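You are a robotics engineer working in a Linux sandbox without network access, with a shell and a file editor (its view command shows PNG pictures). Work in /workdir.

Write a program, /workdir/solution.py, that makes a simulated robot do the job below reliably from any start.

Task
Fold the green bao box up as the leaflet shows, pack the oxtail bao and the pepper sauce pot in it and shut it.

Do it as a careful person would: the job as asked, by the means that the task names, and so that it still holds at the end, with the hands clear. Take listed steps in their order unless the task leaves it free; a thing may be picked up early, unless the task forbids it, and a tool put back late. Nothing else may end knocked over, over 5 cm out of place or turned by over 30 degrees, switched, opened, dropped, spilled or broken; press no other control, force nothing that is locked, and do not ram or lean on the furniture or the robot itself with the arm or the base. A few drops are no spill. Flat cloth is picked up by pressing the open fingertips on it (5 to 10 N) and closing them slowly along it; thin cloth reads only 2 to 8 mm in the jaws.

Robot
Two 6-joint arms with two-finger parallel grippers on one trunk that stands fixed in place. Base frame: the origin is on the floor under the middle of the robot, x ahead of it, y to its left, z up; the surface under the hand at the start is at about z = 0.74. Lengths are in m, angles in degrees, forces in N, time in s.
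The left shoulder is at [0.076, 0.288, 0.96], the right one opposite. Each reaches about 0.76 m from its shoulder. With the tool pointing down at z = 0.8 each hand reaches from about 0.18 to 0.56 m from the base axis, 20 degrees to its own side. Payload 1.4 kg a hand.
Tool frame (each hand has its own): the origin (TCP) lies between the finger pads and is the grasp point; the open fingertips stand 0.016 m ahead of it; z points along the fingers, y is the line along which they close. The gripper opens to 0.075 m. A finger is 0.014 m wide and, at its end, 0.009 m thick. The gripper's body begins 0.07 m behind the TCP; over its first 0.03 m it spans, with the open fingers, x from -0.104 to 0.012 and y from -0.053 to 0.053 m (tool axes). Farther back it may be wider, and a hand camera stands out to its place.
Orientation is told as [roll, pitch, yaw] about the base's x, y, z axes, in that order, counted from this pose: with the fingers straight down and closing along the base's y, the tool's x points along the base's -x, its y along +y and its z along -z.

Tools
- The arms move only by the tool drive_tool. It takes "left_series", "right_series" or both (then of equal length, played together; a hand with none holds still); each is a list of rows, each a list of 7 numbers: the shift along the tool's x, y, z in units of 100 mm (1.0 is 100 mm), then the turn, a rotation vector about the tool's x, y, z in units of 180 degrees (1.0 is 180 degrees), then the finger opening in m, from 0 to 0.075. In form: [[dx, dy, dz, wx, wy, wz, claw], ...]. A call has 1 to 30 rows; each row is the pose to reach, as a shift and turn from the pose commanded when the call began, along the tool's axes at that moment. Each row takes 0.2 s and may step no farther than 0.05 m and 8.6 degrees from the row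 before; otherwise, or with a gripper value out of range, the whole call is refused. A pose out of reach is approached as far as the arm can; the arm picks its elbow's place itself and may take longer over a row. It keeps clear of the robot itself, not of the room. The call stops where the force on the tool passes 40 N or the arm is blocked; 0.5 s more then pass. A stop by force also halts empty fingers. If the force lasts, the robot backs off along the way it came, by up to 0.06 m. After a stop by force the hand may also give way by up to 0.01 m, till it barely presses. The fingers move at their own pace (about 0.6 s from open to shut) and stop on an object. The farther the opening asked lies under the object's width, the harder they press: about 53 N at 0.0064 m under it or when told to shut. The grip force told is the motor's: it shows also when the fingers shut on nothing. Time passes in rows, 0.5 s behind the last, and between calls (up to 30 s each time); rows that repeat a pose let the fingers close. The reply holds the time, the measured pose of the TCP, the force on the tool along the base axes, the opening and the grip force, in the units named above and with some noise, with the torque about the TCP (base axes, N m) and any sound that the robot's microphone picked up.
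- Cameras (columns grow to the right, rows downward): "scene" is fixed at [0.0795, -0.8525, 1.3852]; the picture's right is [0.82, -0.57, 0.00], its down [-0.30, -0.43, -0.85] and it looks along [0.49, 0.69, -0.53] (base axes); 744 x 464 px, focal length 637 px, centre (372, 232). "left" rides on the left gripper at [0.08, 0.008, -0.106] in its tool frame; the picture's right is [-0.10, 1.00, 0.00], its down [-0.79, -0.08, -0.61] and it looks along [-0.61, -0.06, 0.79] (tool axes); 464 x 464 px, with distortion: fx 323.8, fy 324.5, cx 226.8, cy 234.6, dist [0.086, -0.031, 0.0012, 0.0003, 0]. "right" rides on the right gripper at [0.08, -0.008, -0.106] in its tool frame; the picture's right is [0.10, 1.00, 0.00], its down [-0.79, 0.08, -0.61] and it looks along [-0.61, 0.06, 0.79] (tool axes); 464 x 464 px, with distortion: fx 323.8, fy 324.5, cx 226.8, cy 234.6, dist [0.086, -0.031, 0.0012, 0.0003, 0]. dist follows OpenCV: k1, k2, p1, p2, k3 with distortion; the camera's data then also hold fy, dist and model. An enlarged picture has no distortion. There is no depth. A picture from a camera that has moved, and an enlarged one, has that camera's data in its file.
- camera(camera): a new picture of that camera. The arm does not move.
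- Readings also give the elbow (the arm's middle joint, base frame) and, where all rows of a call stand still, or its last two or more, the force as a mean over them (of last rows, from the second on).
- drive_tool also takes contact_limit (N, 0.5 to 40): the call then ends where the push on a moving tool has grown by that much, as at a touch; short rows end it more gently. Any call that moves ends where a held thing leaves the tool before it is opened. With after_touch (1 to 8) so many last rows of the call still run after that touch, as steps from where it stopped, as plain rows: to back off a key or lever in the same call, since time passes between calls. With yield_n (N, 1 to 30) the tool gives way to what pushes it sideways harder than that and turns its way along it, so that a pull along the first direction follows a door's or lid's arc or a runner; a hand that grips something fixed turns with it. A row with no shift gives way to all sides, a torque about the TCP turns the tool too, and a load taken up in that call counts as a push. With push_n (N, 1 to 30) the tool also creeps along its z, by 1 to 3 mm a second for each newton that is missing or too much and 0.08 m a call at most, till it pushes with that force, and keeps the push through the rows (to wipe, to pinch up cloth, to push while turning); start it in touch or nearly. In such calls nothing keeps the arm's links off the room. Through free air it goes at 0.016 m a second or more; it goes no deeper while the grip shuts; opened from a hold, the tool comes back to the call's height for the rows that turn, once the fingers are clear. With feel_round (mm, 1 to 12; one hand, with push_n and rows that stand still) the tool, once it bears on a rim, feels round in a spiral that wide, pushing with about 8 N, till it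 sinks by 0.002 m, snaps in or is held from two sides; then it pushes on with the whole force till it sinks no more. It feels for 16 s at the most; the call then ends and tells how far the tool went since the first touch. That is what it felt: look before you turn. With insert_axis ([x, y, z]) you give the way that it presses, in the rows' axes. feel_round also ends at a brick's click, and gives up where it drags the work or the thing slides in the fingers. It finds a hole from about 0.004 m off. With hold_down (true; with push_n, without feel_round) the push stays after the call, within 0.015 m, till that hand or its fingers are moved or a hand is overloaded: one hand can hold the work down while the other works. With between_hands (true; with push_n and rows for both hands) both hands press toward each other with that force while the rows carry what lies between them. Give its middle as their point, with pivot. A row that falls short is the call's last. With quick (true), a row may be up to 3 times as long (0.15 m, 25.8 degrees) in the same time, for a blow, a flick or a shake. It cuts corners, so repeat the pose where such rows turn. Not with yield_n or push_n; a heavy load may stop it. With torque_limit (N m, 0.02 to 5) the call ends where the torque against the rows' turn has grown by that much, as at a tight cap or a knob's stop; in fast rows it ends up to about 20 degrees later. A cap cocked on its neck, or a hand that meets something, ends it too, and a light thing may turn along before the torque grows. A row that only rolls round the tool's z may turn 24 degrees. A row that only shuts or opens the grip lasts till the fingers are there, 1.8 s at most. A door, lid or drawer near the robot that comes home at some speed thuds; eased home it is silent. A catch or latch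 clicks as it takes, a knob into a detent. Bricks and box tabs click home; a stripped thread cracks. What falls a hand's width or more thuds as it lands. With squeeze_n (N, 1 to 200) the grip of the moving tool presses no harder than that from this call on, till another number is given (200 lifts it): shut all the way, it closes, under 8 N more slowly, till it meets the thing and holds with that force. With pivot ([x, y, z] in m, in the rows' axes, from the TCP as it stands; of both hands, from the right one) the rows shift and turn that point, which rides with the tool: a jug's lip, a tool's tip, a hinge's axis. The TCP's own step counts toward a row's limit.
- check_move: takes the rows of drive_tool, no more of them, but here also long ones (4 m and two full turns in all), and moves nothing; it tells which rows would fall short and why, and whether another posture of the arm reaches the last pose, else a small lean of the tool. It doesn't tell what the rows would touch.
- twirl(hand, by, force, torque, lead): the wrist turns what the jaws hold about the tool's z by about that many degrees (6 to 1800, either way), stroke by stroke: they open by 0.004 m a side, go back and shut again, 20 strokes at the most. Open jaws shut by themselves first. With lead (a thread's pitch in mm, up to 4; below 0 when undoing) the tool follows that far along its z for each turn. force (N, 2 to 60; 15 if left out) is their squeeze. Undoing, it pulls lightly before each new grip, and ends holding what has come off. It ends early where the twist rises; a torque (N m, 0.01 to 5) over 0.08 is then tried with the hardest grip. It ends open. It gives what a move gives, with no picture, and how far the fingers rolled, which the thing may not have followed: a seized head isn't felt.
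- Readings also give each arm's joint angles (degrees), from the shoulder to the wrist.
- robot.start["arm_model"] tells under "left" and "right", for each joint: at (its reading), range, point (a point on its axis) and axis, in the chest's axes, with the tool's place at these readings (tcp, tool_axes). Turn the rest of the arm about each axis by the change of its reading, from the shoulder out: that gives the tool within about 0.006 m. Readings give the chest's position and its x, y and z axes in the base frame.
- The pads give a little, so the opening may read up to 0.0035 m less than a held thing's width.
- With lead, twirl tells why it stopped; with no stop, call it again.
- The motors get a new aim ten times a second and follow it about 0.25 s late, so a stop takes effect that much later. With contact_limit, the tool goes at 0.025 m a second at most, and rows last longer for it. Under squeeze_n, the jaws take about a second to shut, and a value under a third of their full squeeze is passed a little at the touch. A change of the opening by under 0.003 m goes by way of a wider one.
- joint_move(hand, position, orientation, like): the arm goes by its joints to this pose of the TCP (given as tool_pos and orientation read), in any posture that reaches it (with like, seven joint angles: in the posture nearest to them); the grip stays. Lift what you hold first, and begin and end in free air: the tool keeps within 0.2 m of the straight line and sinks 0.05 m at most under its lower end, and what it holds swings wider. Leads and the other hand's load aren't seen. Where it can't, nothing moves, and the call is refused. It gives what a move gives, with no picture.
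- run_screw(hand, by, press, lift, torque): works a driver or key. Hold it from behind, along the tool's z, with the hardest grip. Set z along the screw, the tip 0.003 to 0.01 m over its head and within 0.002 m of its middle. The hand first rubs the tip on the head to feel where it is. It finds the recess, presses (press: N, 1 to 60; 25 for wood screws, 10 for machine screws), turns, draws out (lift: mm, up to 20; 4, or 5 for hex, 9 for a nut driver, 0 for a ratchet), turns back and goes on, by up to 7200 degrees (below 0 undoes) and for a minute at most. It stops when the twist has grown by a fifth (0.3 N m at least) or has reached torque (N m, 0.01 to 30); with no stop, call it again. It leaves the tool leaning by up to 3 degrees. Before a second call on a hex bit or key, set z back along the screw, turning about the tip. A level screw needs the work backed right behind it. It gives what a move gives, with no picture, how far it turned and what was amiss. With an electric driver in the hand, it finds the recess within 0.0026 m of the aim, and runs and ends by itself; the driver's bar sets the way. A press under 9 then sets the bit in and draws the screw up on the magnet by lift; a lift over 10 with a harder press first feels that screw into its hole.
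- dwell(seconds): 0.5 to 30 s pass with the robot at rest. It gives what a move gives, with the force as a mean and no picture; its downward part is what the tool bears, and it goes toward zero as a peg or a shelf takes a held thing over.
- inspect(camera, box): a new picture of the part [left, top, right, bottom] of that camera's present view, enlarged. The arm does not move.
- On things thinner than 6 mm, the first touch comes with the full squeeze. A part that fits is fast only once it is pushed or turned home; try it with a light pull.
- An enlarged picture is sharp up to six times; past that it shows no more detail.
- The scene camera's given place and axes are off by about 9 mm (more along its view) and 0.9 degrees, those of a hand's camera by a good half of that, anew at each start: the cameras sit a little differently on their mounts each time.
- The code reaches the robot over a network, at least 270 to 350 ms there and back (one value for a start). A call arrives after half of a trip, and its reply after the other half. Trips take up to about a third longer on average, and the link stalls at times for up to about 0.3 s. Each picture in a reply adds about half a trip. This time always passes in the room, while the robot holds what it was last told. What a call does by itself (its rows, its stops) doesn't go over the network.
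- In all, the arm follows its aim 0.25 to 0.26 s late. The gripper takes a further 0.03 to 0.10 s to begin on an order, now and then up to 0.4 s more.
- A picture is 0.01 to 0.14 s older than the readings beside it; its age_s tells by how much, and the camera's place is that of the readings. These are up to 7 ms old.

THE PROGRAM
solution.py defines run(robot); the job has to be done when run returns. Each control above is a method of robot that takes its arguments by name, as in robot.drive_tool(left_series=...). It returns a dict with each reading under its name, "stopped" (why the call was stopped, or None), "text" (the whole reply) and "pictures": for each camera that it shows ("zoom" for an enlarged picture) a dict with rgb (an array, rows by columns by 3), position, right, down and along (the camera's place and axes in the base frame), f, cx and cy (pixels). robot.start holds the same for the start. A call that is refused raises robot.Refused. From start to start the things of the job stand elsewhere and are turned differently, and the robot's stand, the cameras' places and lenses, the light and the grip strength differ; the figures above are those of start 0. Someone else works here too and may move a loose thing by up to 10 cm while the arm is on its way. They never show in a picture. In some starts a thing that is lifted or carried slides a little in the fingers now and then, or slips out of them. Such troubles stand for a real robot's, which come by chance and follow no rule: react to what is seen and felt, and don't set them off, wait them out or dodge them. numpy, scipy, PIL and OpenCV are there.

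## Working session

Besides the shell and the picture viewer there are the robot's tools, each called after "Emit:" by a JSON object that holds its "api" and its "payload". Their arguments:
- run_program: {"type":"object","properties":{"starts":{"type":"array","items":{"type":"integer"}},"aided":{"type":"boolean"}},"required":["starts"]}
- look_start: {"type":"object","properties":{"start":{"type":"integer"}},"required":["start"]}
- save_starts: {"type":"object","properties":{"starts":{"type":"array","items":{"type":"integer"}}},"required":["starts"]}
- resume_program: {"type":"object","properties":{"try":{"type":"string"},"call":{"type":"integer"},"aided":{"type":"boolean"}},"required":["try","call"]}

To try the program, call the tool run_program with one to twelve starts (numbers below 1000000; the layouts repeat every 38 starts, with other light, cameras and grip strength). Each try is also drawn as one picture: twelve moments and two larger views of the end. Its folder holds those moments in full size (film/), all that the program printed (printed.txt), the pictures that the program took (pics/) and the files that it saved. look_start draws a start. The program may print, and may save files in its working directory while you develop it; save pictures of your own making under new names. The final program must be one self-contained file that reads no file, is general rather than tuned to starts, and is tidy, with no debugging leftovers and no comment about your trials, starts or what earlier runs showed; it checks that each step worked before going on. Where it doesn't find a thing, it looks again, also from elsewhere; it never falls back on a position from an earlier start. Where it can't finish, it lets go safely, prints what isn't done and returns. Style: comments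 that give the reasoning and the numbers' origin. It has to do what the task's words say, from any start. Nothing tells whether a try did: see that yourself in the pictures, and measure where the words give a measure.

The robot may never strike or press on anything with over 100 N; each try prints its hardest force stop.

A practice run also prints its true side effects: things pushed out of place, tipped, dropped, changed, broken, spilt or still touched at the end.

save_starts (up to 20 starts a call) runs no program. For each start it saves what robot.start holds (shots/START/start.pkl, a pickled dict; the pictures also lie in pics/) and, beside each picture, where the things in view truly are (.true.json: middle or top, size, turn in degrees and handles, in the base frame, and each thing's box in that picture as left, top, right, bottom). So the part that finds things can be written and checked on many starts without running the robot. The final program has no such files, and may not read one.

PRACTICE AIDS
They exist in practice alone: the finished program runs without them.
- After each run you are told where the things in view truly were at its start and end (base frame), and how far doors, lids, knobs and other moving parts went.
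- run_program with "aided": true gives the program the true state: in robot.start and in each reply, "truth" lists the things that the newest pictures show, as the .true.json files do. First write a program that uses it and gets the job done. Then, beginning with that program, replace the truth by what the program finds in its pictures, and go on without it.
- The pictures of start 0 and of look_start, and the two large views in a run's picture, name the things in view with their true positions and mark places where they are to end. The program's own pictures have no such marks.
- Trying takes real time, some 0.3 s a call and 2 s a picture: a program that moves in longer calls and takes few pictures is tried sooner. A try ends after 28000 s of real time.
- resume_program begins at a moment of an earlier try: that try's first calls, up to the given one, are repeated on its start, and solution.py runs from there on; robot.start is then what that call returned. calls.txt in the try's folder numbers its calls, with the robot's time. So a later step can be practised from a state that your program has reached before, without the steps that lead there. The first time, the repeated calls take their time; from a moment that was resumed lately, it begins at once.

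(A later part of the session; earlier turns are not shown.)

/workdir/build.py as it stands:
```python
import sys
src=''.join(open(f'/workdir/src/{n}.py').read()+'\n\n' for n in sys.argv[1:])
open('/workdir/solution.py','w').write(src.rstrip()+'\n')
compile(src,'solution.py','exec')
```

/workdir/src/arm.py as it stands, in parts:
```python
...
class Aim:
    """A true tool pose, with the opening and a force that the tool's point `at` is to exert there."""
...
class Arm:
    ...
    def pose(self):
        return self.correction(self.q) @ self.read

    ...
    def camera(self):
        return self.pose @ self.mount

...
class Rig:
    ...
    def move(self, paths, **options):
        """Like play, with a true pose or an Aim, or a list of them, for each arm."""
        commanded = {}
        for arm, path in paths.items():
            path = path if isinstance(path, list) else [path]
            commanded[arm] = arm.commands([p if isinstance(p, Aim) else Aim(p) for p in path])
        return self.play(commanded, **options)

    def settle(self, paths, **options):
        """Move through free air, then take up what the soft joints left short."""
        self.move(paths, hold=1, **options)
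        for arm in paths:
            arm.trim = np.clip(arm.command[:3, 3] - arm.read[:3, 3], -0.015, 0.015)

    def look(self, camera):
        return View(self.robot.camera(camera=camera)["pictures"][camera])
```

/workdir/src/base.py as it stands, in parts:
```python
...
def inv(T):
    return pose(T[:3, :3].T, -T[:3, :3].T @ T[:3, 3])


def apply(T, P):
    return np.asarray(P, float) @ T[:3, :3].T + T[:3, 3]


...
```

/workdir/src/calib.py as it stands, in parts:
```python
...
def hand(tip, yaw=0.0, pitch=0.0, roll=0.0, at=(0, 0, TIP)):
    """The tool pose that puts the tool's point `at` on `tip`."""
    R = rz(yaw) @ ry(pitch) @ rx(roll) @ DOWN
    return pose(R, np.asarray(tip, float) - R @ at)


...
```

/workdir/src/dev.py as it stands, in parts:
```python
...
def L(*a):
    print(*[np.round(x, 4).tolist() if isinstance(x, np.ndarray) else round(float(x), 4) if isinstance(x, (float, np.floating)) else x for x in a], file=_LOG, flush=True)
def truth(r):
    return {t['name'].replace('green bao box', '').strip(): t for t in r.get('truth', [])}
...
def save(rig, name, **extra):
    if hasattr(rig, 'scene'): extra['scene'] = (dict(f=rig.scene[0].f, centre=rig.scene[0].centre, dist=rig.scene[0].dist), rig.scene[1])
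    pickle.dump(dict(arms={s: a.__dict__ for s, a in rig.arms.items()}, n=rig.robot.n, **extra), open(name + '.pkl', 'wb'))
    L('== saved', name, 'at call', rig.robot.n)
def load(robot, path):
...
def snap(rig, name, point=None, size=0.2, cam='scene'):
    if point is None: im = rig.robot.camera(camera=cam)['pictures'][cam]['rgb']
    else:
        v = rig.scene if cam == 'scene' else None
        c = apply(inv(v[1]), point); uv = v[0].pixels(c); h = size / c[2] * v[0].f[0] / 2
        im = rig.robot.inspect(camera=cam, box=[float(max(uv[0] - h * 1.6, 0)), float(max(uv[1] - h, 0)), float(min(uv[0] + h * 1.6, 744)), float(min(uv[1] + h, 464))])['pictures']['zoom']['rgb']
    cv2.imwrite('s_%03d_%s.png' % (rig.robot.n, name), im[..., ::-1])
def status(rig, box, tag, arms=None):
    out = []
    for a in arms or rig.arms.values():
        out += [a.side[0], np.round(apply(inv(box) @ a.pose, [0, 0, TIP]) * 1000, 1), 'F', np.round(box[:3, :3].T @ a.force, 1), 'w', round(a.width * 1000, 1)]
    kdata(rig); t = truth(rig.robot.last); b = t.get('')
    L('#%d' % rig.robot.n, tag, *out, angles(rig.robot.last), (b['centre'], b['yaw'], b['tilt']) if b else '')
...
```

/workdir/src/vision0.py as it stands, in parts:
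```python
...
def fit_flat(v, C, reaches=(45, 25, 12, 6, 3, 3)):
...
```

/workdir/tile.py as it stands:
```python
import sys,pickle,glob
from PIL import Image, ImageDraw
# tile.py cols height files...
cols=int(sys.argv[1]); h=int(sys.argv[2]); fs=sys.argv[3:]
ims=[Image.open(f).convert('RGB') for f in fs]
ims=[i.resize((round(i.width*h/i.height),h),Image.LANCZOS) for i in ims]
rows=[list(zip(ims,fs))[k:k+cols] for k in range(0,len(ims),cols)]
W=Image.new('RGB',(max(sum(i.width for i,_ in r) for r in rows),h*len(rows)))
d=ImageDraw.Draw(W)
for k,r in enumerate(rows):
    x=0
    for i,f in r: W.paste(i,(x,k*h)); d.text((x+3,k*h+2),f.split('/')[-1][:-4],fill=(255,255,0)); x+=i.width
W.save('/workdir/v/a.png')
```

View /workdir/v/a.png

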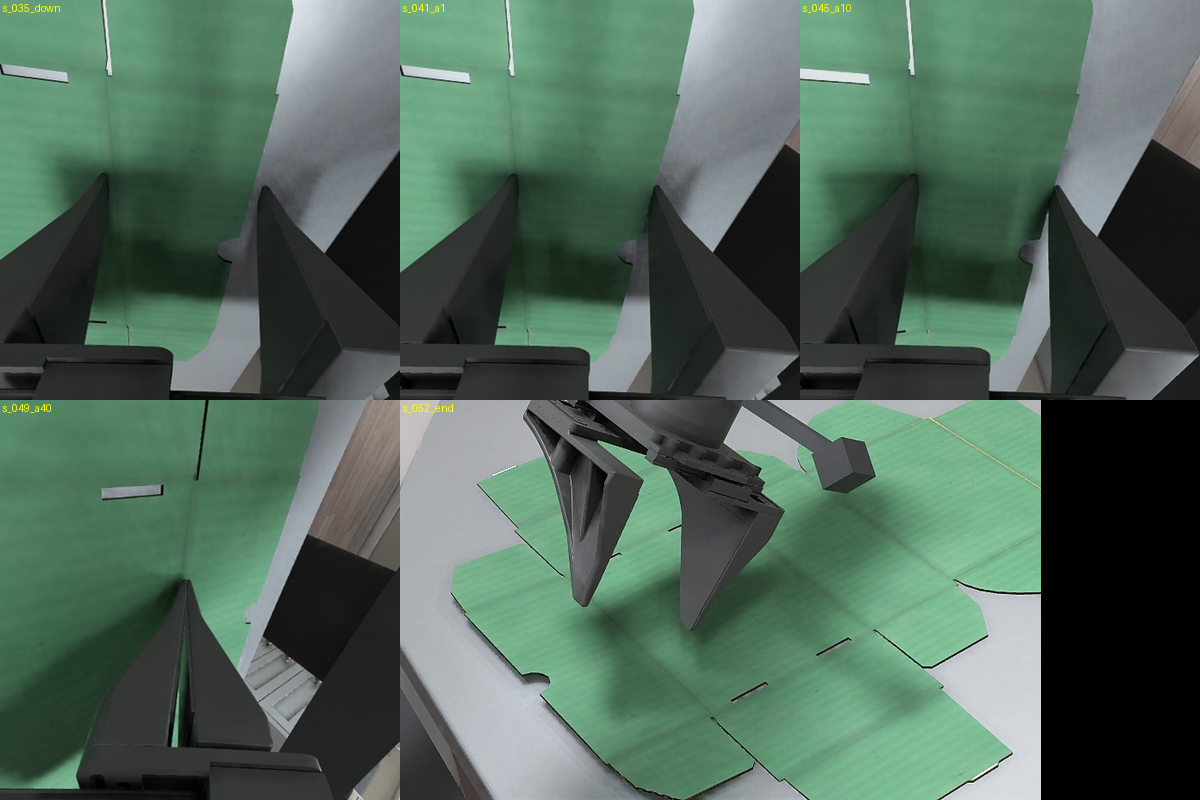

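View /workdir/v/leaf.png

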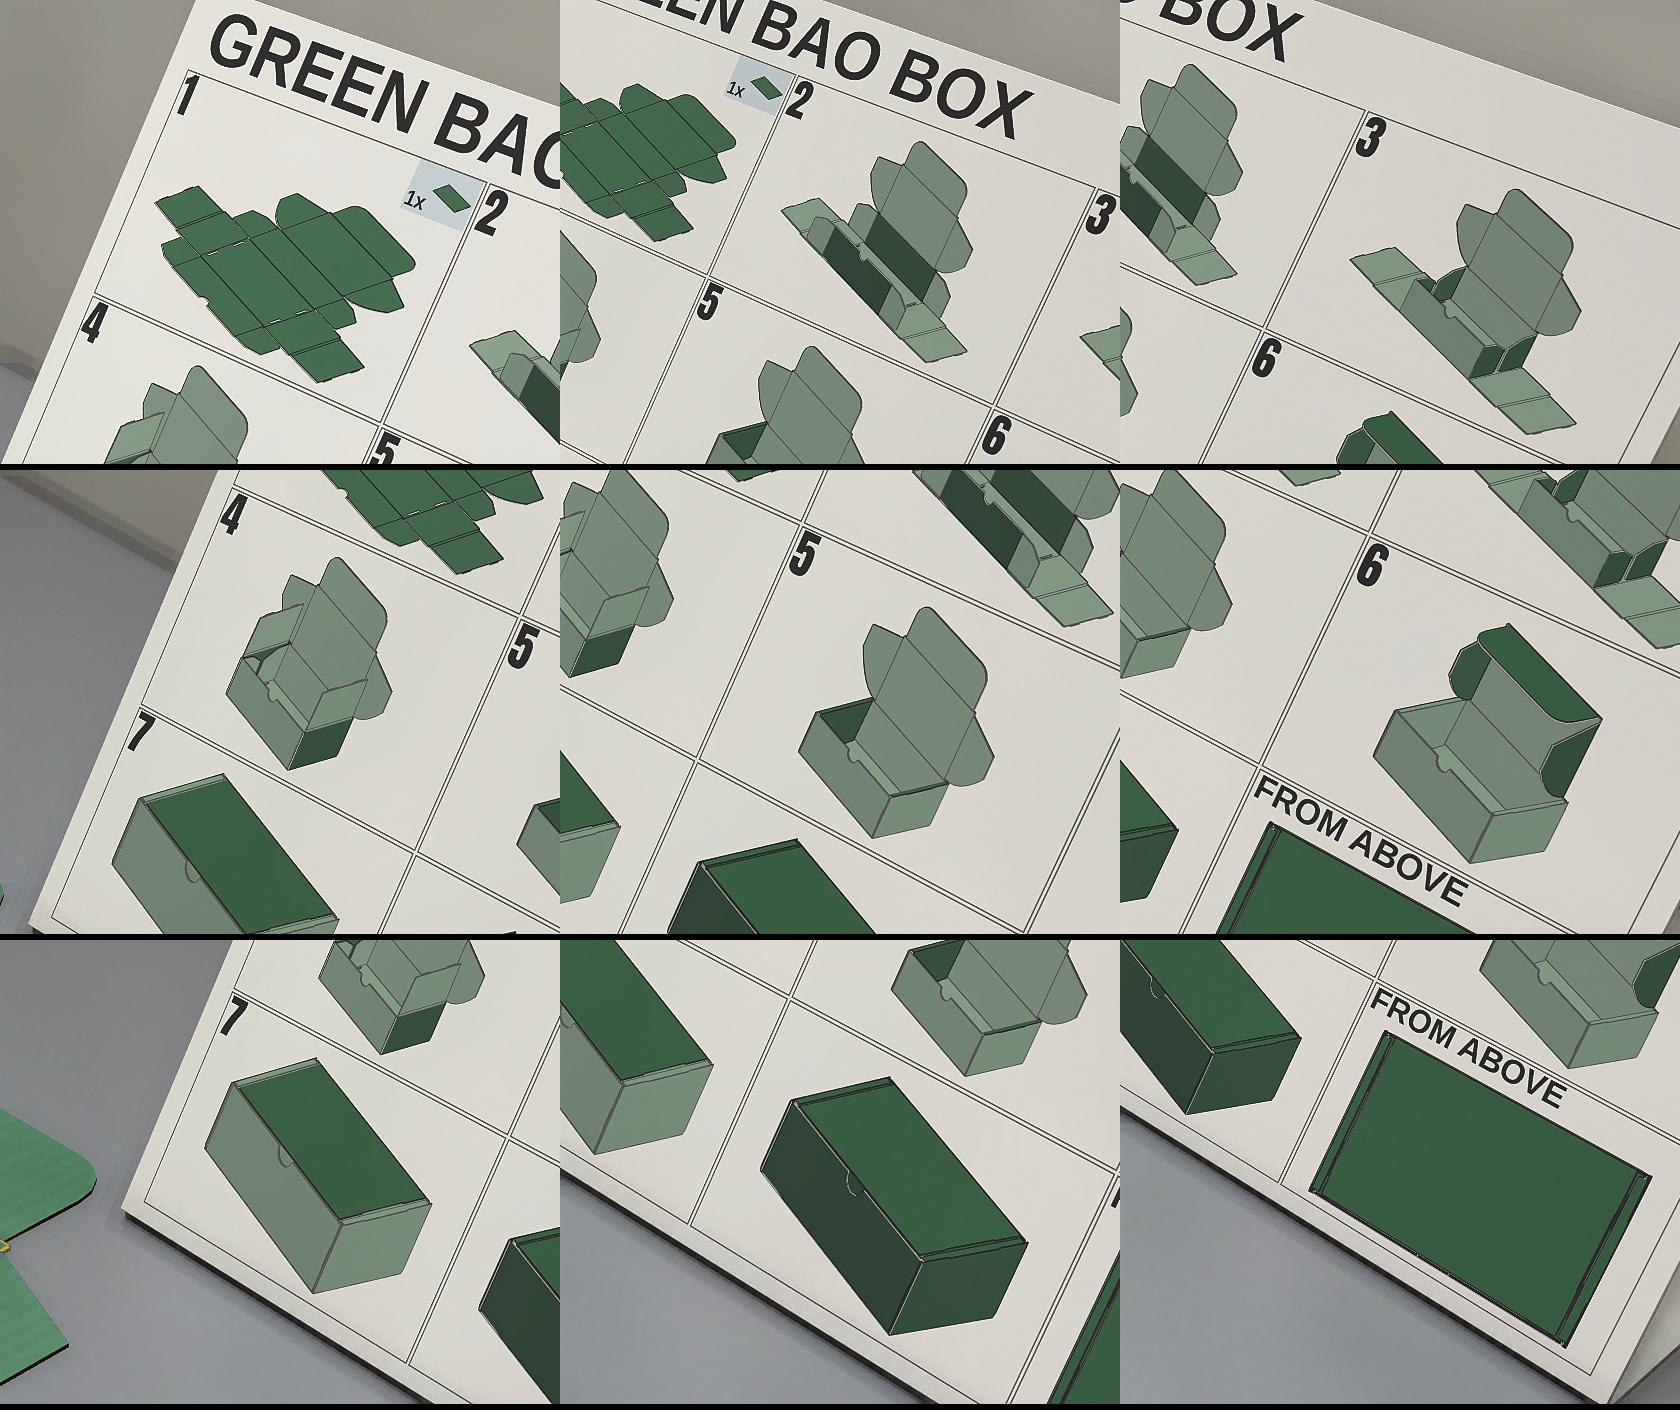

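```bash
cd /workdir; cat shots/0/pics/*scene*.true.json | head -c 5000; ls shots/0 shots/0/pics
```

```text
{"time_s": 0.0, "things": [{"name": "green bao box", "centre": [0.37, -0.074, 0.741], "size": [0.181, 0.112, 0.002], "yaw": -84.0, "tilt": 0, "foot_top_z": [0.74, 0.742], "box": [173, 264, 293, 346]}, {"name": "oxtail bao", "centre": [0.436, 0.278, 0.761], "size": [0.081, 0.053, 0.042], "yaw": 51.0, "tilt": 0, "foot_top_z": [0.74, 0.782], "box": [166, 181, 199, 212]}, {"name": "green bao box inside", "top": [0.374, -0.074, 0.742], "size": [0.142, 0.086], "yaw": -84.0}, {"name": "pepper sauce pot", "centre": [0.504, -0.331, 0.756], "size": [0.05, 0.05, 0.033], "yaw": -177.0, "tilt": 0, "foot_top_z": [0.74, 0.773], "box": [378, 327, 413, 364]}, {"name": "green bao box left wall top", "centre": [0.354, 0.085, 0.741], "moves": "turns", "axis": [0.99, 0.1, 0.0], "pivot": [0.354, 0.083, 0.741], "now": 0.0, "shut_open": [90.0, 0.0], "box": [153, 248, 209, 273]}, {"name": "green bao box left outer wall", "centre": [0.358, 0.049, 0.741], "moves": "turns", "axis": [0.99, 0.1, 0.0], "pivot": [0.361, 0.016, 0.741], "now": -0.0, "shut_open": [90.0, 0.0], "box": [153, 248, 230, 291]}, {"name": "green bao box left inner wall", "centre": [0.351, 0.12, 0.741], "handles": [[0.348, 0.145, 0.741]], "moves": "turns", "axis": [0.99, 0.1, 0.0], "pivot": [0.354, 0.087, 0.741], "now": 0.0, "shut_open": [90.0, 0.0], "box": [138, 234, 208, 271]}, {"name": "green bao box left front ear", "centre": [0.272, 0.029, 0.741], "handles": [[0.273, 0.049, 0.741]], "moves": "turns", "axis": [0.99, 0.1, 0.0], "pivot": [0.272, 0.004, 0.741], "now": -0.0, "shut_open": [90.0, 0.0], "box": [129, 279, 171, 308]}, {"name": "green bao box left back ear", "centre": [0.446, 0.047, 0.741], "handles": [[0.441, 0.066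, 0.741]], "moves": "turns", "axis": [0.99, 0.1, 0.0], "pivot": [0.451, 0.023, 0.741], "now": 0.0, "shut_open": [90.0, 0.0], "box": [218, 242, 262, 264]}, {"name": "green bao box right wall top", "centre": [0.387, -0.234, 0.741], "moves": "turns", "axis": [-0.99, -0.1, 0.0], "pivot": [0.386, -0.231, 0.741], "now": 0.0, "shut_open": [90.0, 0.0], "box": [259, 334, 320, 370]}, {"name": "green bao box right inner wall", "centre": [0.39, -0.269, 0.741], "handles": [[0.393, -0.294, 0.741]], "moves": "turns", "axis": [-0.99, -0.1, 0.0], "pivot": [0.387, -0.236, 0.741], "now": 0.0, "shut_open": [90.0, 0.0], "box": [260, 336, 347, 396]}, {"name": "green bao box right outer wall", "centre": [0.383, -0.198, 0.741], "moves": "turns", "axis": [-0.99, -0.1, 0.0], "pivot": [0.38, -0.165, 0.741], "now": -0.0, "shut_open": [90.0, 0.0], "box": [232, 313, 320, 371]}, {"name": "green bao box right front ear", "centre": [0.294, -0.196, 0.741], "handles": [[0.3, -0.215, 0.741]], "moves": "turns", "axis": [-0.99, -0.1, 0.0], "pivot": [0.29, -0.171, 0.741], "now": -0.0, "shut_open": [90.0, 0.0], "box": [191, 346, 247, 381]}, {"name": "green bao box front wall", "centre": [0.282, -0.083, 0.741], "moves": "turns", "axis": [-0.1, 0.99, 0.0], "pivot": [0.315, -0.08, 0.741], "now": 0.0, "shut_open": [90.0, 0.0], "box": [134, 291, 230, 367]}, {"name": "green bao box right back ear", "centre": [0.469, -0.178, 0.741], "handles": [[0.467, -0.198, 0.741]], "moves": "turns", "axis": [-0.99, -0.1, 0.0], "pivot": [0.469, -0.153, 0.741], "now": 0.0, "shut_open": [90.0, 0.0], "box": [293, 294, 337, 327]}, {"name": "green bao box back wall", "centre": [0.46, -0.065, 0.741], "moves": "turns", "axis": [0.1, -0.99, 0.0], "pivot": [0.426, -0.069, 0.741], "now": -0.0, "shut_open": [90.0, 0.0], "box": [232, 250, 325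, 312]}]}shots/0:
pics
start.pkl

shots/0/pics:
000_left.json
000_left.png
000_left.true.json
000_right.json
000_right.png
000_right.true.json
000_scene.json
000_scene.png
000_scene.true.json
```

```bash
cd /workdir; sed -i 's/round(t\[.now.\]) for n, t/round(t["now"], 1) for n, t/' src/dev.py; grep -n "def angles" -A1 src/dev.py
cat > src/e5.py <<'EOF'
def run(robot):
    rig, d = load(robot, '009_start0/cal'); box = d['box']; Lh, Rh = rig.left, rig.right
    Y = -0.04
    def f(roll, z=0.001, N=0, grip=None, w=0.075, x=-0.0415):
        at = (0, -w / 2 - 0.009, 0.0173)
        return Aim(box @ hand([x, Y, z], 90, 0, roll, at), grip, (0, 0, -N), at)
    def st(tag):
        status(rig, box, tag, [Rh]); L('     ff', rig.reply['right_finger_force'], 'roll', np.round(np.degrees(np.arcsin(Rh.pose[2, 1])), 1), 'B', np.round(apply(inv(box) @ Rh.pose, (0, -Rh.width / 2 - 0.009, 0.0173)) * 1000, 1))
    rig.settle({Rh: f(0, 0.02, grip=0.075)})
    rig.settle({Rh: f(-1, 0.008)}); st('above')
    rig.move({Rh: f(-1.5, -0.004)}, step=0.005, hold=1); st('touch')
    rig.move({Rh: f(-3, N=18)}, step=0.005, hold=1); st('down')
    rig.move({Rh: f(-3, N=18, grip=0.055, w=0.068)}, hold=3, squeeze_n=7); st('shut')
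    w = Rh.width
    rig.move({Rh: [f(a, N=18, w=w - 0.002 * a / 45, grip=0.055) for a in range(2, 46, 5)]}, turn=6, hold=1); st('rolled')
    snap(rig, 'rolled', box[:3, 3], 0.25)
    rig.move({Rh: f(42, N=10, grip=0.075)}, hold=3, squeeze_n=200); st('open')
    rig.robot.dwell(seconds=5); st('dwell')
    rig.settle({Rh: [f(42, 0.01), f(20, 0.04), f(0, 0.04, x=-0.034)]}); st('up')
    snap(rig, 'end', box[:3, 3], 0.25)
    save(rig, 'p1', box=box)
EOF
python3 build.py base model vision0 arm calib dev e5
```

```text
7:def angles(r):
8-    return {''.join(w[0] for w in n.split()): round(t["now"], 1) for n, t in sorted(truth(r).items()) if 'now' in t and abs(t['now']) > 0.5}
```

Emit:
{"api": "resume_program", "payload": {"try": "009_start0", "call": 31, "aided": true}}

```text
start 0: the program ran to its end; ended at 77 s after 11 calls; force stops 0; side effects: none; picture: runs/015_start0/film.png
truly, at the start (base frame, m): green bao box middle [0.37, -0.074, 0.741], turned -84.0 degrees; oxtail bao middle [0.436, 0.278, 0.761], turned 51.0 degrees; green bao box inside top [0.374, -0.074, 0.742], turned -84.0 degrees; pepper sauce pot middle [0.504, -0.331, 0.756], turned -177.0 degrees; green bao box left wall top middle [0.354, 0.085, 0.741], turned to 0.0 degrees (shut 90.0, open 0.0); green bao box left outer wall middle [0.358, 0.049, 0.741], turned to -0.0 degrees (shut 90.0, open 0.0); green bao box left inner wall middle [0.351, 0.12, 0.741], turned to 0.0 degrees (shut 90.0, open 0.0); green bao box left front ear middle [0.272, 0.029, 0.741], turned to -0.0 degrees (shut 90.0, open 0.0); green bao box left back ear middle [0.446, 0.047, 0.741], turned to 0.0 degrees (shut 90.0, open 0.0); green bao box right wall top middle [0.387, -0.234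, 0.741], turned to 0.0 degrees (shut 90.0, open 0.0); green bao box right inner wall middle [0.39, -0.269, 0.741], turned to 0.0 degrees (shut 90.0, open 0.0); green bao box right outer wall middle [0.383, -0.198, 0.741], turned to -0.0 degrees (shut 90.0, open 0.0); green bao box right front ear middle [0.294, -0.196, 0.741], turned to -0.0 degrees (shut 90.0, open 0.0); green bao box front wall middle [0.282, -0.083, 0.741], turned to 0.0 degrees (shut 90.0, open 0.0); green bao box right back ear middle [0.469, -0.178, 0.741], turned to 0.0 degrees (shut 90.0, open 0.0); green bao box back wall middle [0.46, -0.065, 0.741], turned to -0.0 degrees (shut 90.0, open 0.0)
truly, at the end (base frame, m): green bao box middle [0.37, -0.074, 0.741], turned -84.0 degrees; oxtail bao middle [0.436, 0.278, 0.761], turned 51.0 degrees; green bao box inside top [0.374, -0.074, 0.742], turned -84.0 degrees; pepper sauce pot middle [0.504, -0.331, 0.756], turned -177.0 degrees; green bao box front wall middle [0.281, -0.083, 0.741], turned to 0.4 degrees (shut 90.0, open 0.0); green bao box right front ear middle [0.294, -0.196, 0.741], turned to 0.1 degrees (shut 90.0, open 0.0); green bao box right outer wall middle [0.382, -0.198, 0.741], turned to 0.1 degrees (shut 90.0, open 0.0); green bao box right wall top middle [0.386, -0.234, 0.741], turned to 0.0 degrees (shut 90.0, open 0.0); green bao box left front ear middle [0.271, 0.029, 0.741], turned to 0.0 degrees (shut 90.0, open 0.0); green bao box right inner wall middle [0.39, -0.269, 0.741], turned to 0.0 degrees (shut 90.0, open 0.0); green bao box back wall middle [0.459, -0.065, 0.741], turned to -0.1 degrees (shut 90.0, open 0.0); green bao box right back ear middle [0.469, -0.178, 0.741], turned to 0.0 degrees (shut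 90.0, open 0.0); green bao box left outer wall middle [0.357, 0.049, 0.741], turned to 0.0 degrees (shut 90.0, open 0.0); green bao box left wall top middle [0.354, 0.085, 0.741], turned to -0.0 degrees (shut 90.0, open 0.0); green bao box left back ear middle [0.446, 0.047, 0.741], turned to 0.0 degrees (shut 90.0, open 0.0); green bao box left inner wall middle [0.35, 0.12, 0.741], turned to -0.0 degrees (shut 90.0, open 0.0)
truly, parts that move: green bao box left wall top turns from 90 (shut) to 0 (open) degrees: 0 at the start, 0 to 0 on the way, -0 at the end; green bao box left outer wall turns from 90 (shut) to 0 (open) degrees: -0 at the start, -0 to 0.1 on the way, 0 at the end; green bao box left inner wall turns from 90 (shut) to 0 (open) degrees: 0 at the start, 0 to 0 on the way, -0 at the end; green bao box left front ear turns from 90 (shut) to 0 (open) degrees: -0 at the start, -0 to -0 on the way, 0 at the end; green bao box left back ear turns from 90 (shut) to 0 (open) degrees: 0 at the start, 0 to 0 on the way, 0 at the end; green bao box right wall top turns from 90 (shut) to 0 (open) degrees: 0 at the start, 0 to 0 on the way, 0 at the end; green bao box right inner wall turns from 90 (shut) to 0 (open) degrees: 0 at the start, 0 to 0 on the way, 0 at the end; green bao box right outer wall turns from 90 (shut) to 0 (open) degrees: -0 at the start, -0 to 0.1 on the way, 0.1 at the end
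```

```bash
cd /workdir; R=$(ls -d runs/*|tail -1); cat $R/log.txt; python3 tile.py 3 400 $R/s_*
```

```text
#33 above r [-86.7, -38.2, 9.4] F [-0.6, -1.1, 2.2] w 75.0 {} ([0.37, -0.074, 0.741], -84.0, 0)
     ff 0.0 roll -1.2 B [-40.2, -38.1, 9.1]
#34 touch r [-87.1, -38.2, 1.2] F [0.9, -0.2, 6.5] w 75.0 {} ([0.37, -0.074, 0.741], -84.0, 0)
     ff 0.0 roll -1.7 B [-40.6, -38.1, 1.3]
#35 down r [-91.6, -39.5, -0.2] F [5.5, 0.4, 19.9] w 74.5 {} ([0.37, -0.074, 0.741], -84.0, 0)
     ff 0.0 roll -1.6 B [-45.3, -39.3, -0.2]
#36 shut r [-93.8, -39.7, -0.4] F [0.3, 1.6, 19.9] w 62.3 {} ([0.37, -0.074, 0.741], -84.0, 0)
     ff 0.0 roll -0.9 B [-53.6, -39.6, -1.1]
#37 rolled r [-77.3, -38.9, 22.6] F [-3.2, 0.9, 14.0] w 53.4 {} ([0.369, -0.074, 0.741], -84.0, 0)
     ff 0.0 roll 43.1 B [-52.2, -38.5, -2.8]
#39 open r [-84.7, -38.8, 31.9] F [2.0, 1.9, 7.4] w 74.4 {} ([0.369, -0.074, 0.741], -84.0, 0)
     ff 0.0 roll 43.9 B [-52.4, -38.6, -1.1]
#40 dwell r [-84.7, -38.8, 31.9] F [2.0, 1.9, 7.4] w 74.4 {} ([0.369, -0.074, 0.741], -84.0, 0)
     ff 0.0 roll 43.9 B [-52.4, -38.6, -1.1]
#41 up r [-81.9, -40.4, 39.2] F [-1.1, -0.6, -0.3] w 75.0 {} ([0.37, -0.074, 0.741], -84.0, 0)
     ff 0.1 roll -0.1 B [-35.4, -40.3, 38.0]
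== saved p1 at call 42
```

```bash
cd /workdir; cat > src/e5.py <<'EOF'
def run(robot):
    rig, d = load(robot, '009_start0/cal'); box = d['box']; Lh, Rh = rig.left, rig.right
    Y = -0.04
    def f(roll, z=0.001, N=0, grip=None, w=0.075, x=-0.0400, share=0.0):
        at = np.array((0, -w / 2 - 0.009, 0.0173))
        return Aim(box @ hand([x, Y, z], 90, 0, roll, at), grip, (0, 0, -N), at + [0, share * (w + 0.009), 0])
    def st(tag, look=True):
        status(rig, box, tag, [Rh]); w = Rh.width
        AB = [(0, w / 2, 0.0173), (0, -w / 2 - 0.009, 0.0173)]
        L('     ff', rig.reply['right_finger_force'], 'tq', rig.reply['right_wrist_torque'], 'read: roll', np.round(np.degrees(np.arcsin(Rh.pose[2, 1])), 1), 'A,B', np.round(apply(inv(box) @ Rh.pose, AB) * 1000, 1))
        if look:
            v = rig.look('right'); C, n = fit_flat(v, inv(box) @ Rh.camera); T = C @ inv(Rh.mount)
            cv2.imwrite('s_%03d_%s.png' % (rig.robot.n, tag), v.rgb[..., ::-1])
            L('     seen', n, 'roll', np.round(np.degrees(np.arcsin(T[2, 1])), 1), 'A,B', np.round(apply(T, AB) * 1000, 1))
    rig.settle({Rh: f(0, 0.02, grip=0.075)})
    rig.settle({Rh: f(-1, 0.008)}); st('above')
    rig.move({Rh: f(-1.5, -0.004)}, step=0.005, hold=1); st('touch')
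    rig.move({Rh: f(-1.5, N=20, share=0.25)}, step=0.005, hold=1); st('down')
    rig.move({Rh: f(-1.5, N=20, grip=0.0, w=0.070, share=0.25)}, hold=3, squeeze_n=12); st('shut')
    w = Rh.width
    rig.move({Rh: [f(a, N=22, w=w - 0.002 * a / 45) for a in range(2, 46, 5)]}, turn=6, hold=1); st('rolled', False)
    snap(rig, 'rolled', box[:3, 3], 0.25)
    rig.move({Rh: f(42, N=10, grip=0.075)}, hold=3, squeeze_n=200); st('open', False)
    rig.settle({Rh: [f(42, 0.01), f(20, 0.04), f(0, 0.04, x=-0.034)]}); st('up', False)
    snap(rig, 'end', box[:3, 3], 0.25)
    save(rig, 'p1', box=box)
EOF
python3 build.py base model vision0 arm calib dev e5
```

```text
(no output)
```

Emit:
{"api": "resume_program", "payload": {"try": "009_start0", "call": 31, "aided": true}}

```text
start 0: the program ran to its end; ended at 73 s after 14 calls; force stops 0; side effects: none; picture: runs/016_start0/film.png
truly, at the start (base frame, m): green bao box middle [0.37, -0.074, 0.741], turned -84.0 degrees; oxtail bao middle [0.436, 0.278, 0.761], turned 51.0 degrees; green bao box inside top [0.374, -0.074, 0.742], turned -84.0 degrees; pepper sauce pot middle [0.504, -0.331, 0.756], turned -177.0 degrees; green bao box left wall top middle [0.354, 0.085, 0.741], turned to 0.0 degrees (shut 90.0, open 0.0); green bao box left outer wall middle [0.358, 0.049, 0.741], turned to -0.0 degrees (shut 90.0, open 0.0); green bao box left inner wall middle [0.351, 0.12, 0.741], turned to 0.0 degrees (shut 90.0, open 0.0); green bao box left front ear middle [0.272, 0.029, 0.741], turned to -0.0 degrees (shut 90.0, open 0.0); green bao box left back ear middle [0.446, 0.047, 0.741], turned to 0.0 degrees (shut 90.0, open 0.0); green bao box right wall top middle [0.387, -0.234, 0.741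], turned to 0.0 degrees (shut 90.0, open 0.0); green bao box right inner wall middle [0.39, -0.269, 0.741], turned to 0.0 degrees (shut 90.0, open 0.0); green bao box right outer wall middle [0.383, -0.198, 0.741], turned to -0.0 degrees (shut 90.0, open 0.0); green bao box right front ear middle [0.294, -0.196, 0.741], turned to -0.0 degrees (shut 90.0, open 0.0); green bao box front wall middle [0.282, -0.083, 0.741], turned to 0.0 degrees (shut 90.0, open 0.0); green bao box right back ear middle [0.469, -0.178, 0.741], turned to 0.0 degrees (shut 90.0, open 0.0); green bao box back wall middle [0.46, -0.065, 0.741], turned to -0.0 degrees (shut 90.0, open 0.0)
truly, at the end (base frame, m): green bao box middle [0.375, -0.072, 0.741], turned -83.0 degrees; oxtail bao middle [0.436, 0.278, 0.761], turned 51.0 degrees; green bao box inside top [0.379, -0.072, 0.742], turned -83.0 degrees; pepper sauce pot middle [0.504, -0.331, 0.756], turned -177.0 degrees; green bao box front wall middle [0.287, -0.083, 0.741], turned to 0.0 degrees (shut 90.0, open 0.0); green bao box right front ear middle [0.302, -0.195, 0.741], turned to 0.2 degrees (shut 90.0, open 0.0); green bao box right outer wall middle [0.39, -0.196, 0.741], turned to 0.0 degrees (shut 90.0, open 0.0); green bao box right wall top middle [0.394, -0.231, 0.741], turned to -0.0 degrees (shut 90.0, open 0.0); green bao box left front ear middle [0.275, 0.03, 0.741], turned to 0.1 degrees (shut 90.0, open 0.0); green bao box right inner wall middle [0.399, -0.266, 0.741], turned to -0.0 degrees (shut 90.0, open 0.0); green bao box back wall middle [0.464, -0.062, 0.741], turned to -0.1 degrees (shut 90.0, open 0.0); green bao box left outer wall middle [0.361, 0.051, 0.741], turned to 0.0 degrees (shut 90.0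, open 0.0); green bao box right back ear middle [0.476, -0.174, 0.741], turned to 0.1 degrees (shut 90.0, open 0.0); green bao box left wall top middle [0.356, 0.087, 0.741], turned to 0.0 degrees (shut 90.0, open 0.0); green bao box left back ear middle [0.449, 0.051, 0.741], turned to -0.0 degrees (shut 90.0, open 0.0); green bao box left inner wall middle [0.352, 0.122, 0.741], turned to 0.0 degrees (shut 90.0, open 0.0)
truly, parts that move: green bao box left wall top turns from 90 (shut) to 0 (open) degrees: 0 at the start, 0 to 0 on the way, 0 at the end; green bao box left outer wall turns from 90 (shut) to 0 (open) degrees: -0 at the start, -0 to -0 on the way, 0 at the end; green bao box left inner wall turns from 90 (shut) to 0 (open) degrees: 0 at the start, 0 to 0 on the way, 0 at the end; green bao box left front ear turns from 90 (shut) to 0 (open) degrees: -0 at the start, -0 to 0.1 on the way, 0.1 at the end; green bao box left back ear turns from 90 (shut) to 0 (open) degrees: 0 at the start, 0 to 0 on the way, -0 at the end; green bao box right wall top turns from 90 (shut) to 0 (open) degrees: 0 at the start, 0 to 0 on the way, -0 at the end; green bao box right inner wall turns from 90 (shut) to 0 (open) degrees: 0 at the start, 0 to 0 on the way, -0 at the end; green bao box right outer wall turns from 90 (shut) to 0 (open) degrees: -0 at the start, -0 to -0 on the way, 0 at the end
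```

```bash
cd /workdir; R=$(ls -d runs/*|tail -1); cat $R/log.txt; python3 tile.py 3 400 $R/s_*
```

```text
#33 above r [-85.1, -37.8, 8.5] F [-0.8, -0.5, 1.2] w 75.0 {} ([0.37, -0.074, 0.741], -84.0, 0)
     ff 0.0 tq [0.03, 0.02, 0.0] read: roll -1.3 A,B [[-122.5, -38.0, 6.4], [-38.5, -37.7, 8.3]]
     seen 46 roll -1.7 A,B [[-121.3, -38.8, 6.5], [-37.4, -38.8, 9.0]]
#35 touch r [-85.4, -37.9, 3.0] F [0.0, 0.2, 5.8] w 75.0 {} ([0.37, -0.074, 0.741], -84.0, 0)
     ff 0.0 tq [-0.05, 0.23, 0.06] read: roll -1.6 A,B [[-122.8, -38.0, 0.6], [-38.8, -37.8, 3.0]]
     seen 48 roll -1.8 A,B [[-121.3, -39.7, 2.4], [-37.4, -39.5, 5.0]]
#37 down r [-87.9, -37.9, 1.1] F [4.0, 1.6, 21.2] w 74.3 {'fw': -0.7} ([0.37, -0.074, 0.742], -84.0, 0)
     ff 0.1 tq [-0.09, 0.64, -0.01] read: roll -1.2 A,B [[-125.0, -38.3, -1.0], [-41.7, -37.4, 0.8]]
     seen 45 roll -1.5 A,B [[-121.7, -39.1, 0.5], [-38.5, -38.5, 2.6]]
#39 shut r [-92.7, -38.1, 0.7] F [-0.0, 1.6, 20.5] w 58.9 {} ([0.371, -0.074, 0.741], -84.0, 0)
     ff 4.7 tq [-0.01, 0.06, -0.08] read: roll 0.1 A,B [[-122.1, -38.5, -0.5], [-54.2, -37.7, -0.7]]
     seen 35 roll -0.3 A,B [[-120.6, -42.7, 1.3], [-52.7, -42.4, 1.7]]
#41 rolled r [-67.6, -38.4, 4.4] F [-4.7, -0.5, 14.5] w 1.1 {} ([0.368, -0.074, 0.741], -84.0, 0)
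     ff 0.0 tq [-0.02, -0.01, 0.09] read: roll 41.1 A,B [[-68.8, -38.4, 3.8], [-61.2, -38.1, -2.8]]
#43 open r [-91.4, -38.2, 33.3] F [-1.0, 0.8, 6.8] w 74.5 {} ([0.368, -0.074, 0.741], -84.0, 0)
     ff 0.1 tq [0.06, 0.0, -0.02] read: roll 46.3 A,B [[-118.1, -37.9, 59.4], [-60.4, -38.6, -1.0]]
#44 up r [-81.2, -39.9, 39.3] F [0.4, -2.7, 0.6] w 74.8 {} ([0.375, -0.072, 0.741], -83.0, 0)
     ff 0.1 tq [0.04, 0.06, 0.07] read: roll 0.1 A,B [[-118.6, -40.0, 38.1], [-34.8, -39.8, 38.0]]
== saved p1 at call 45
```

View /workdir/v/a.png

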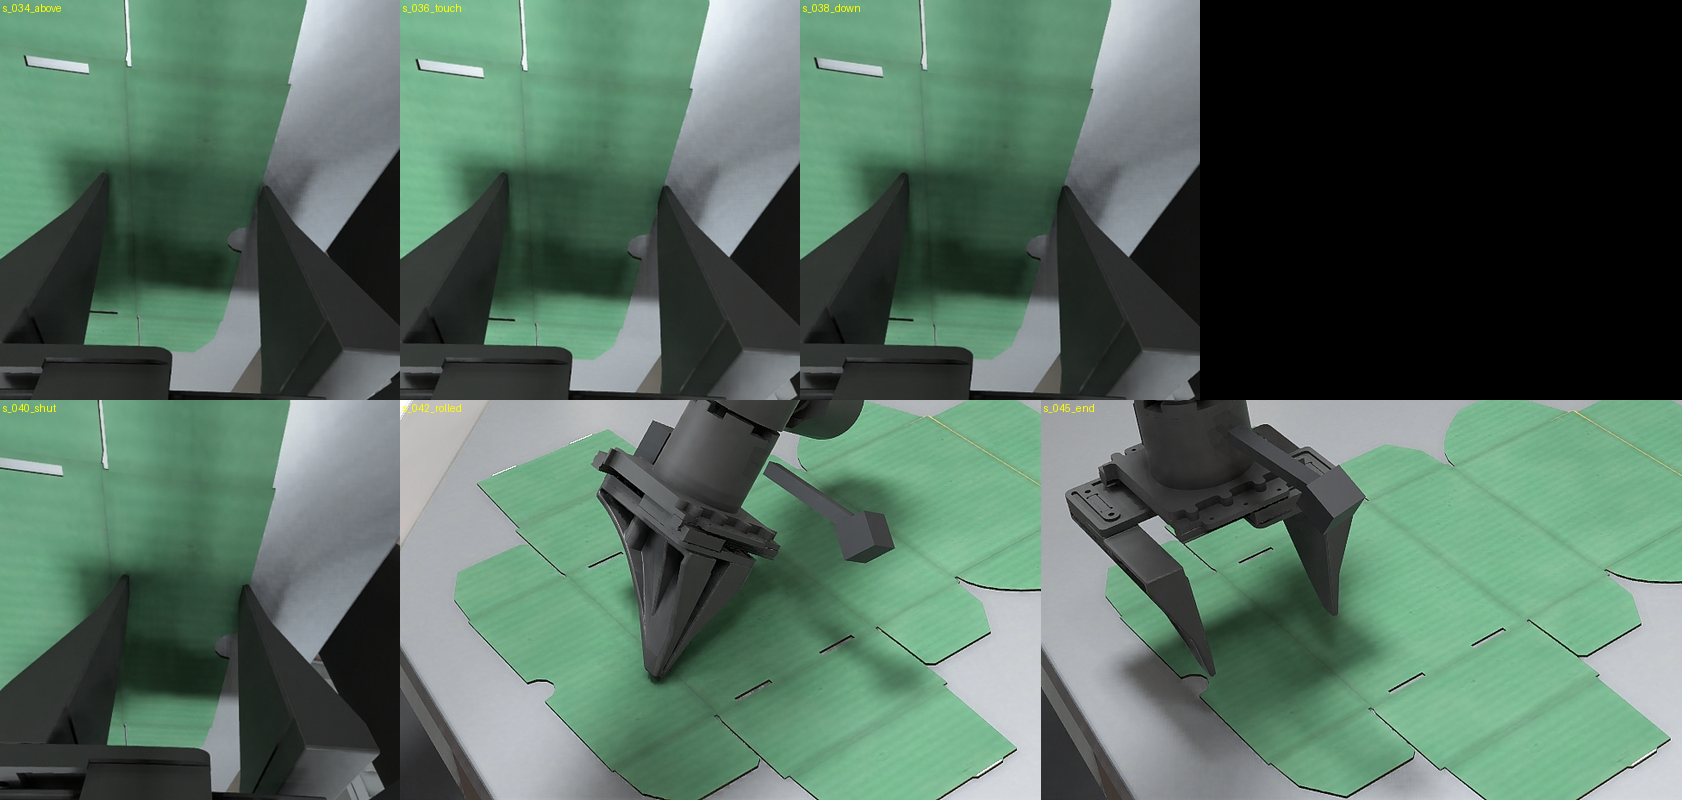

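```bash
cd /workdir; sed -i 's/x=-0.0400, share/x=-0.0455, share/; s/grip=0.0, w=0.070, share=0.25/grip=0.0, w=0.068, share=0.15/; s/N=20, share=0.25/N=20, share=0.15/' src/e5.py
sed -i "s/st('above')/st('above', False)/; s/st('touch')/st('touch', False)/" src/e5.py
python3 build.py base model vision0 arm calib dev e5
```

```text
(no output)
```

Emit:
{"api": "resume_program", "payload": {"try": "009_start0", "call": 31, "aided": true}}

```text
start 0: the program ran to its end; ended at 72 s after 12 calls; force stops 0; side effects: none; picture: runs/017_start0/film.png
truly, at the start (base frame, m): green bao box middle [0.37, -0.074, 0.741], turned -84.0 degrees; oxtail bao middle [0.436, 0.278, 0.761], turned 51.0 degrees; green bao box inside top [0.374, -0.074, 0.742], turned -84.0 degrees; pepper sauce pot middle [0.504, -0.331, 0.756], turned -177.0 degrees; green bao box left wall top middle [0.354, 0.085, 0.741], turned to 0.0 degrees (shut 90.0, open 0.0); green bao box left outer wall middle [0.358, 0.049, 0.741], turned to -0.0 degrees (shut 90.0, open 0.0); green bao box left inner wall middle [0.351, 0.12, 0.741], turned to 0.0 degrees (shut 90.0, open 0.0); green bao box left front ear middle [0.272, 0.029, 0.741], turned to -0.0 degrees (shut 90.0, open 0.0); green bao box left back ear middle [0.446, 0.047, 0.741], turned to 0.0 degrees (shut 90.0, open 0.0); green bao box right wall top middle [0.387, -0.234, 0.741], turned to 0.0 degrees (shut 90.0, open 0.0); green bao box right inner wall middle [0.39, -0.269, 0.741], turned to 0.0 degrees (shut 90.0, open 0.0); green bao box right outer wall middle [0.383, -0.198, 0.741], turned to -0.0 degrees (shut 90.0, open 0.0); green bao box right front ear middle [0.294, -0.196, 0.741], turned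 to -0.0 degrees (shut 90.0, open 0.0); green bao box front wall middle [0.282, -0.083, 0.741], turned to 0.0 degrees (shut 90.0, open 0.0); green bao box right back ear middle [0.469, -0.178, 0.741], turned to 0.0 degrees (shut 90.0, open 0.0); green bao box back wall middle [0.46, -0.065, 0.741], turned to -0.0 degrees (shut 90.0, open 0.0)
truly, at the end (base frame, m): green bao box middle [0.366, -0.075, 0.741], turned -84.0 degrees; oxtail bao middle [0.436, 0.278, 0.761], turned 51.0 degrees; green bao box inside top [0.37, -0.074, 0.742], turned -84.0 degrees; pepper sauce pot middle [0.504, -0.331, 0.756], turned -177.0 degrees; green bao box front wall middle [0.277, -0.083, 0.742], turned to 2.6 degrees (shut 90.0, open 0.0); green bao box right front ear middle [0.29, -0.196, 0.742], turned to 0.0 degrees (shut 90.0, open 0.0); green bao box right outer wall middle [0.378, -0.198, 0.741], turned to 0.1 degrees (shut 90.0, open 0.0); green bao box right wall top middle [0.382, -0.234, 0.741], turned to 0.0 degrees (shut 90.0, open 0.0); green bao box left front ear middle [0.268, 0.03, 0.742], turned to 0.0 degrees (shut 90.0, open 0.0); green bao box back wall middle [0.455, -0.066, 0.741], turned to -0.0 degrees (shut 90.0, open 0.0); green bao box right inner wall middle [0.385, -0.269, 0.741], turned to 0.0 degrees (shut 90.0, open 0.0); green bao box right back ear middle [0.465, -0.179, 0.741], turned to 0.0 degrees (shut 90.0, open 0.0); green bao box left outer wall middle [0.354, 0.049, 0.741], turned to 0.1 degrees (shut 90.0, open 0.0); green bao box left wall top middle [0.351, 0.085, 0.741], turned to -0.0 degrees (shut 90.0, open 0.0); green bao box left back ear middle [0.443, 0.047, 0.741], turned to 0.0 degrees (shut 90.0, open 0.0); green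 bao box left inner wall middle [0.347, 0.12, 0.741], turned to -0.0 degrees (shut 90.0, open 0.0)
truly, parts that move: green bao box left wall top turns from 90 (shut) to 0 (open) degrees: 0 at the start, 0 to 0 on the way, -0 at the end; green bao box left outer wall turns from 90 (shut) to 0 (open) degrees: -0 at the start, -0 to 0.2 on the way, 0.1 at the end; green bao box left inner wall turns from 90 (shut) to 0 (open) degrees: 0 at the start, 0 to 0 on the way, -0 at the end; green bao box left front ear turns from 90 (shut) to 0 (open) degrees: -0 at the start, -0 to -0 on the way, 0 at the end; green bao box left back ear turns from 90 (shut) to 0 (open) degrees: 0 at the start, 0 to 0 on the way, 0 at the end; green bao box right wall top turns from 90 (shut) to 0 (open) degrees: 0 at the start, 0 to 0 on the way, 0 at the end; green bao box right inner wall turns from 90 (shut) to 0 (open) degrees: 0 at the start, 0 to 0 on the way, 0 at the end; green bao box right outer wall turns from 90 (shut) to 0 (open) degrees: -0 at the start, -0 to 0.2 on the way, 0.1 at the end
```

```bash
cd /workdir; R=$(ls -d runs/*|tail -1); cat $R/log.txt; python3 tile.py 4 300 $R/s_*
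```

```text
#33 above r [-90.3, -38.3, 9.5] F [0.0, 0.0, 1.1] w 75.0 {} ([0.37, -0.074, 0.741], -84.0, 0)
     ff 0.0 tq [0.02, 0.03, 0.0] read: roll -1.3 A,B [[-127.7, -38.3, 7.3], [-43.7, -38.2, 9.2]]
#34 touch r [-91.3, -39.1, 1.1] F [1.5, 0.1, 7.9] w 74.9 {} ([0.37, -0.074, 0.741], -84.0, 0)
     ff 0.0 tq [-0.02, 0.37, 0.01] read: roll -1.7 A,B [[-128.7, -39.1, -1.3], [-44.8, -39.0, 1.3]]
#35 down r [-93.3, -39.0, -0.2] F [2.5, 0.0, 19.4] w 74.5 {} ([0.37, -0.074, 0.741], -84.0, 0)
     ff 0.0 tq [-0.11, 0.54, -0.04] read: roll -1.0 A,B [[-130.5, -39.1, -2.1], [-47.1, -38.8, -0.7]]
     seen 45 roll -1.9 A,B [[-127.7, -39.8, -1.8], [-44.3, -39.9, 1.0]]
#37 shut r [-93.3, -40.0, -0.4] F [-0.7, 1.0, 20.0] w 67.0 {} ([0.368, -0.075, 0.741], -84.0, 0)
     ff 12.0 tq [0.04, -0.45, -0.11] read: roll -1.0 A,B [[-126.7, -40.1, -2.2], [-50.7, -39.9, -1.0]]
     seen 41 roll -1.8 A,B [[-121.6, -44.3, 1.2], [-45.6, -43.9, 3.6]]
#39 rolled r [-70.9, -39.3, 15.7] F [-3.4, -0.9, 17.4] w 38.5 {'fw': 2.6} ([0.367, -0.075, 0.741], -84.0, 0)
     ff 0.2 tq [0.0, -0.26, 0.07] read: roll 39.9 A,B [[-86.5, -39.9, 27.1], [-50.1, -38.5, -3.4]]
#41 open r [-84.3, -38.9, 31.4] F [2.5, 1.8, 8.2] w 74.3 {'fw': 2.6} ([0.366, -0.074, 0.741], -84.0, 0)
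     ff 0.1 tq [0.06, -0.18, 0.03] read: roll 43.1 A,B [[-112.3, -39.4, 55.8], [-51.5, -38.3, -1.1]]
#42 up r [-81.3, -41.1, 39.2] F [0.5, 0.3, -0.5] w 74.9 {'fw': 2.6} ([0.366, -0.075, 0.741], -84.0, 0)
     ff 0.0 tq [0.03, -0.02, 0.03] read: roll 0.0 A,B [[-118.8, -41.2, 37.9], [-34.9, -41.1, 37.9]]
== saved p1 at call 43
```

View /workdir/v/a.png

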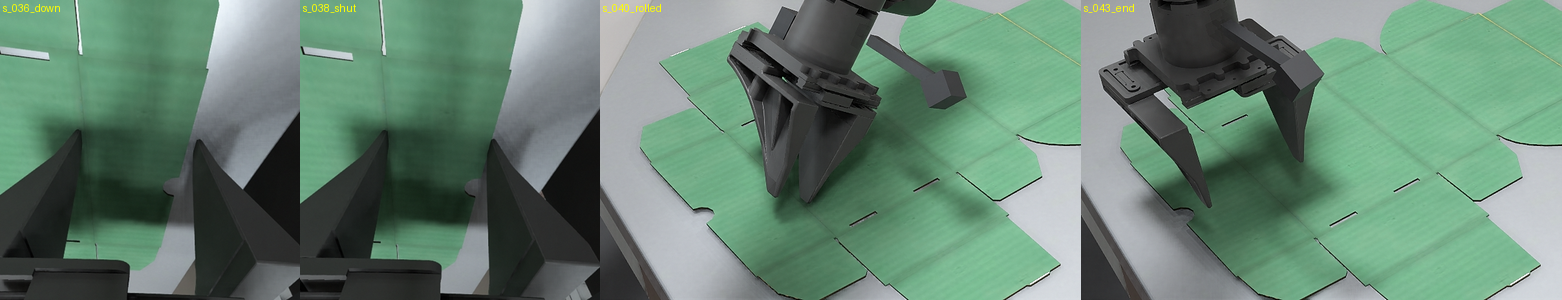

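```bash
cd /workdir; cat > src/e6.py <<'EOF'
def run(robot):
    rig, d = load(robot, '017_start0/p1'); box0 = box = d['box']; Lh, Rh = rig.left, rig.right
    Y = -0.04
    def f(roll, z=0.001, N=0, grip=None, w=0.075, x=-0.0455, share=0.0):
        at = np.array((0, -w / 2 - 0.009, 0.0173))
        return Aim(box @ hand([x, Y, z], 90, 0, roll, at), grip, (0, 0, -N), at + [0, share * (w + 0.009), 0])
    def st(tag):
        status(rig, box, tag, [Rh]); w = Rh.width
        AB = [(0, w / 2, 0.0173), (0, -w / 2 - 0.009, 0.0173)]
        L('     ff', rig.reply['right_finger_force'], 'tq', rig.reply['right_wrist_torque'], 'read: roll', np.round(np.degrees(np.arcsin(Rh.pose[2, 1])), 1), 'A,B', np.round(apply(inv(box) @ Rh.pose, AB) * 1000, 1))
    def track():
        c = truth(rig.robot.last)['']['centre']; b = box0.copy(); b[:2, 3] += np.array(c[:2]) - [0.370, -0.074]; return b
    rig.robot.camera(camera='scene')
    for k, rolls in enumerate(((10, 20, 30, 40), (10, 20, 30), (10, 20))):
        box = track(); phi = np.radians(truth(rig.robot.last)['front wall']['now'])
        x = min(-0.056 - 0.0663 * np.cos(phi) - 0.006 + 0.084, -0.03)
        rig.settle({Rh: f(-1, 0.008, x=x, grip=0.075)})
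        rig.move({Rh: f(-1.5, -0.004, x=x)}, step=0.005, hold=1)
        rig.move({Rh: f(-1.5, N=15, x=x, share=0.1)}, step=0.005, hold=1); st('down')
        w = x - 0.009 + 0.056 + 0.0663 * np.cos(phi)
        rig.move({Rh: f(-1.5, N=15, grip=0.0, w=w, x=x, share=0.1)}, hold=3, squeeze_n=8); st('shut')
        for a in rolls:
            rig.move({Rh: f(a, N=16, w=Rh.width - 0.001, x=x)}, turn=5, hold=1); st('rolled %d' % a)
        snap(rig, 'rolled', box[:3, 3], 0.25)
        rig.move({Rh: f(a, N=8, grip=0.075, x=x)}, hold=3, squeeze_n=200); st('open')
        rig.move({Rh: [f(a, 0.01, x=x), f(0, 0.01, x=x)]}); st('up')
        save(rig, 'p%d' % (k + 2), box=box0)
    snap(rig, 'end', box[:3, 3], 0.25)
EOF
python3 build.py base model vision0 arm calib dev e6
```

```text
(no output)
```

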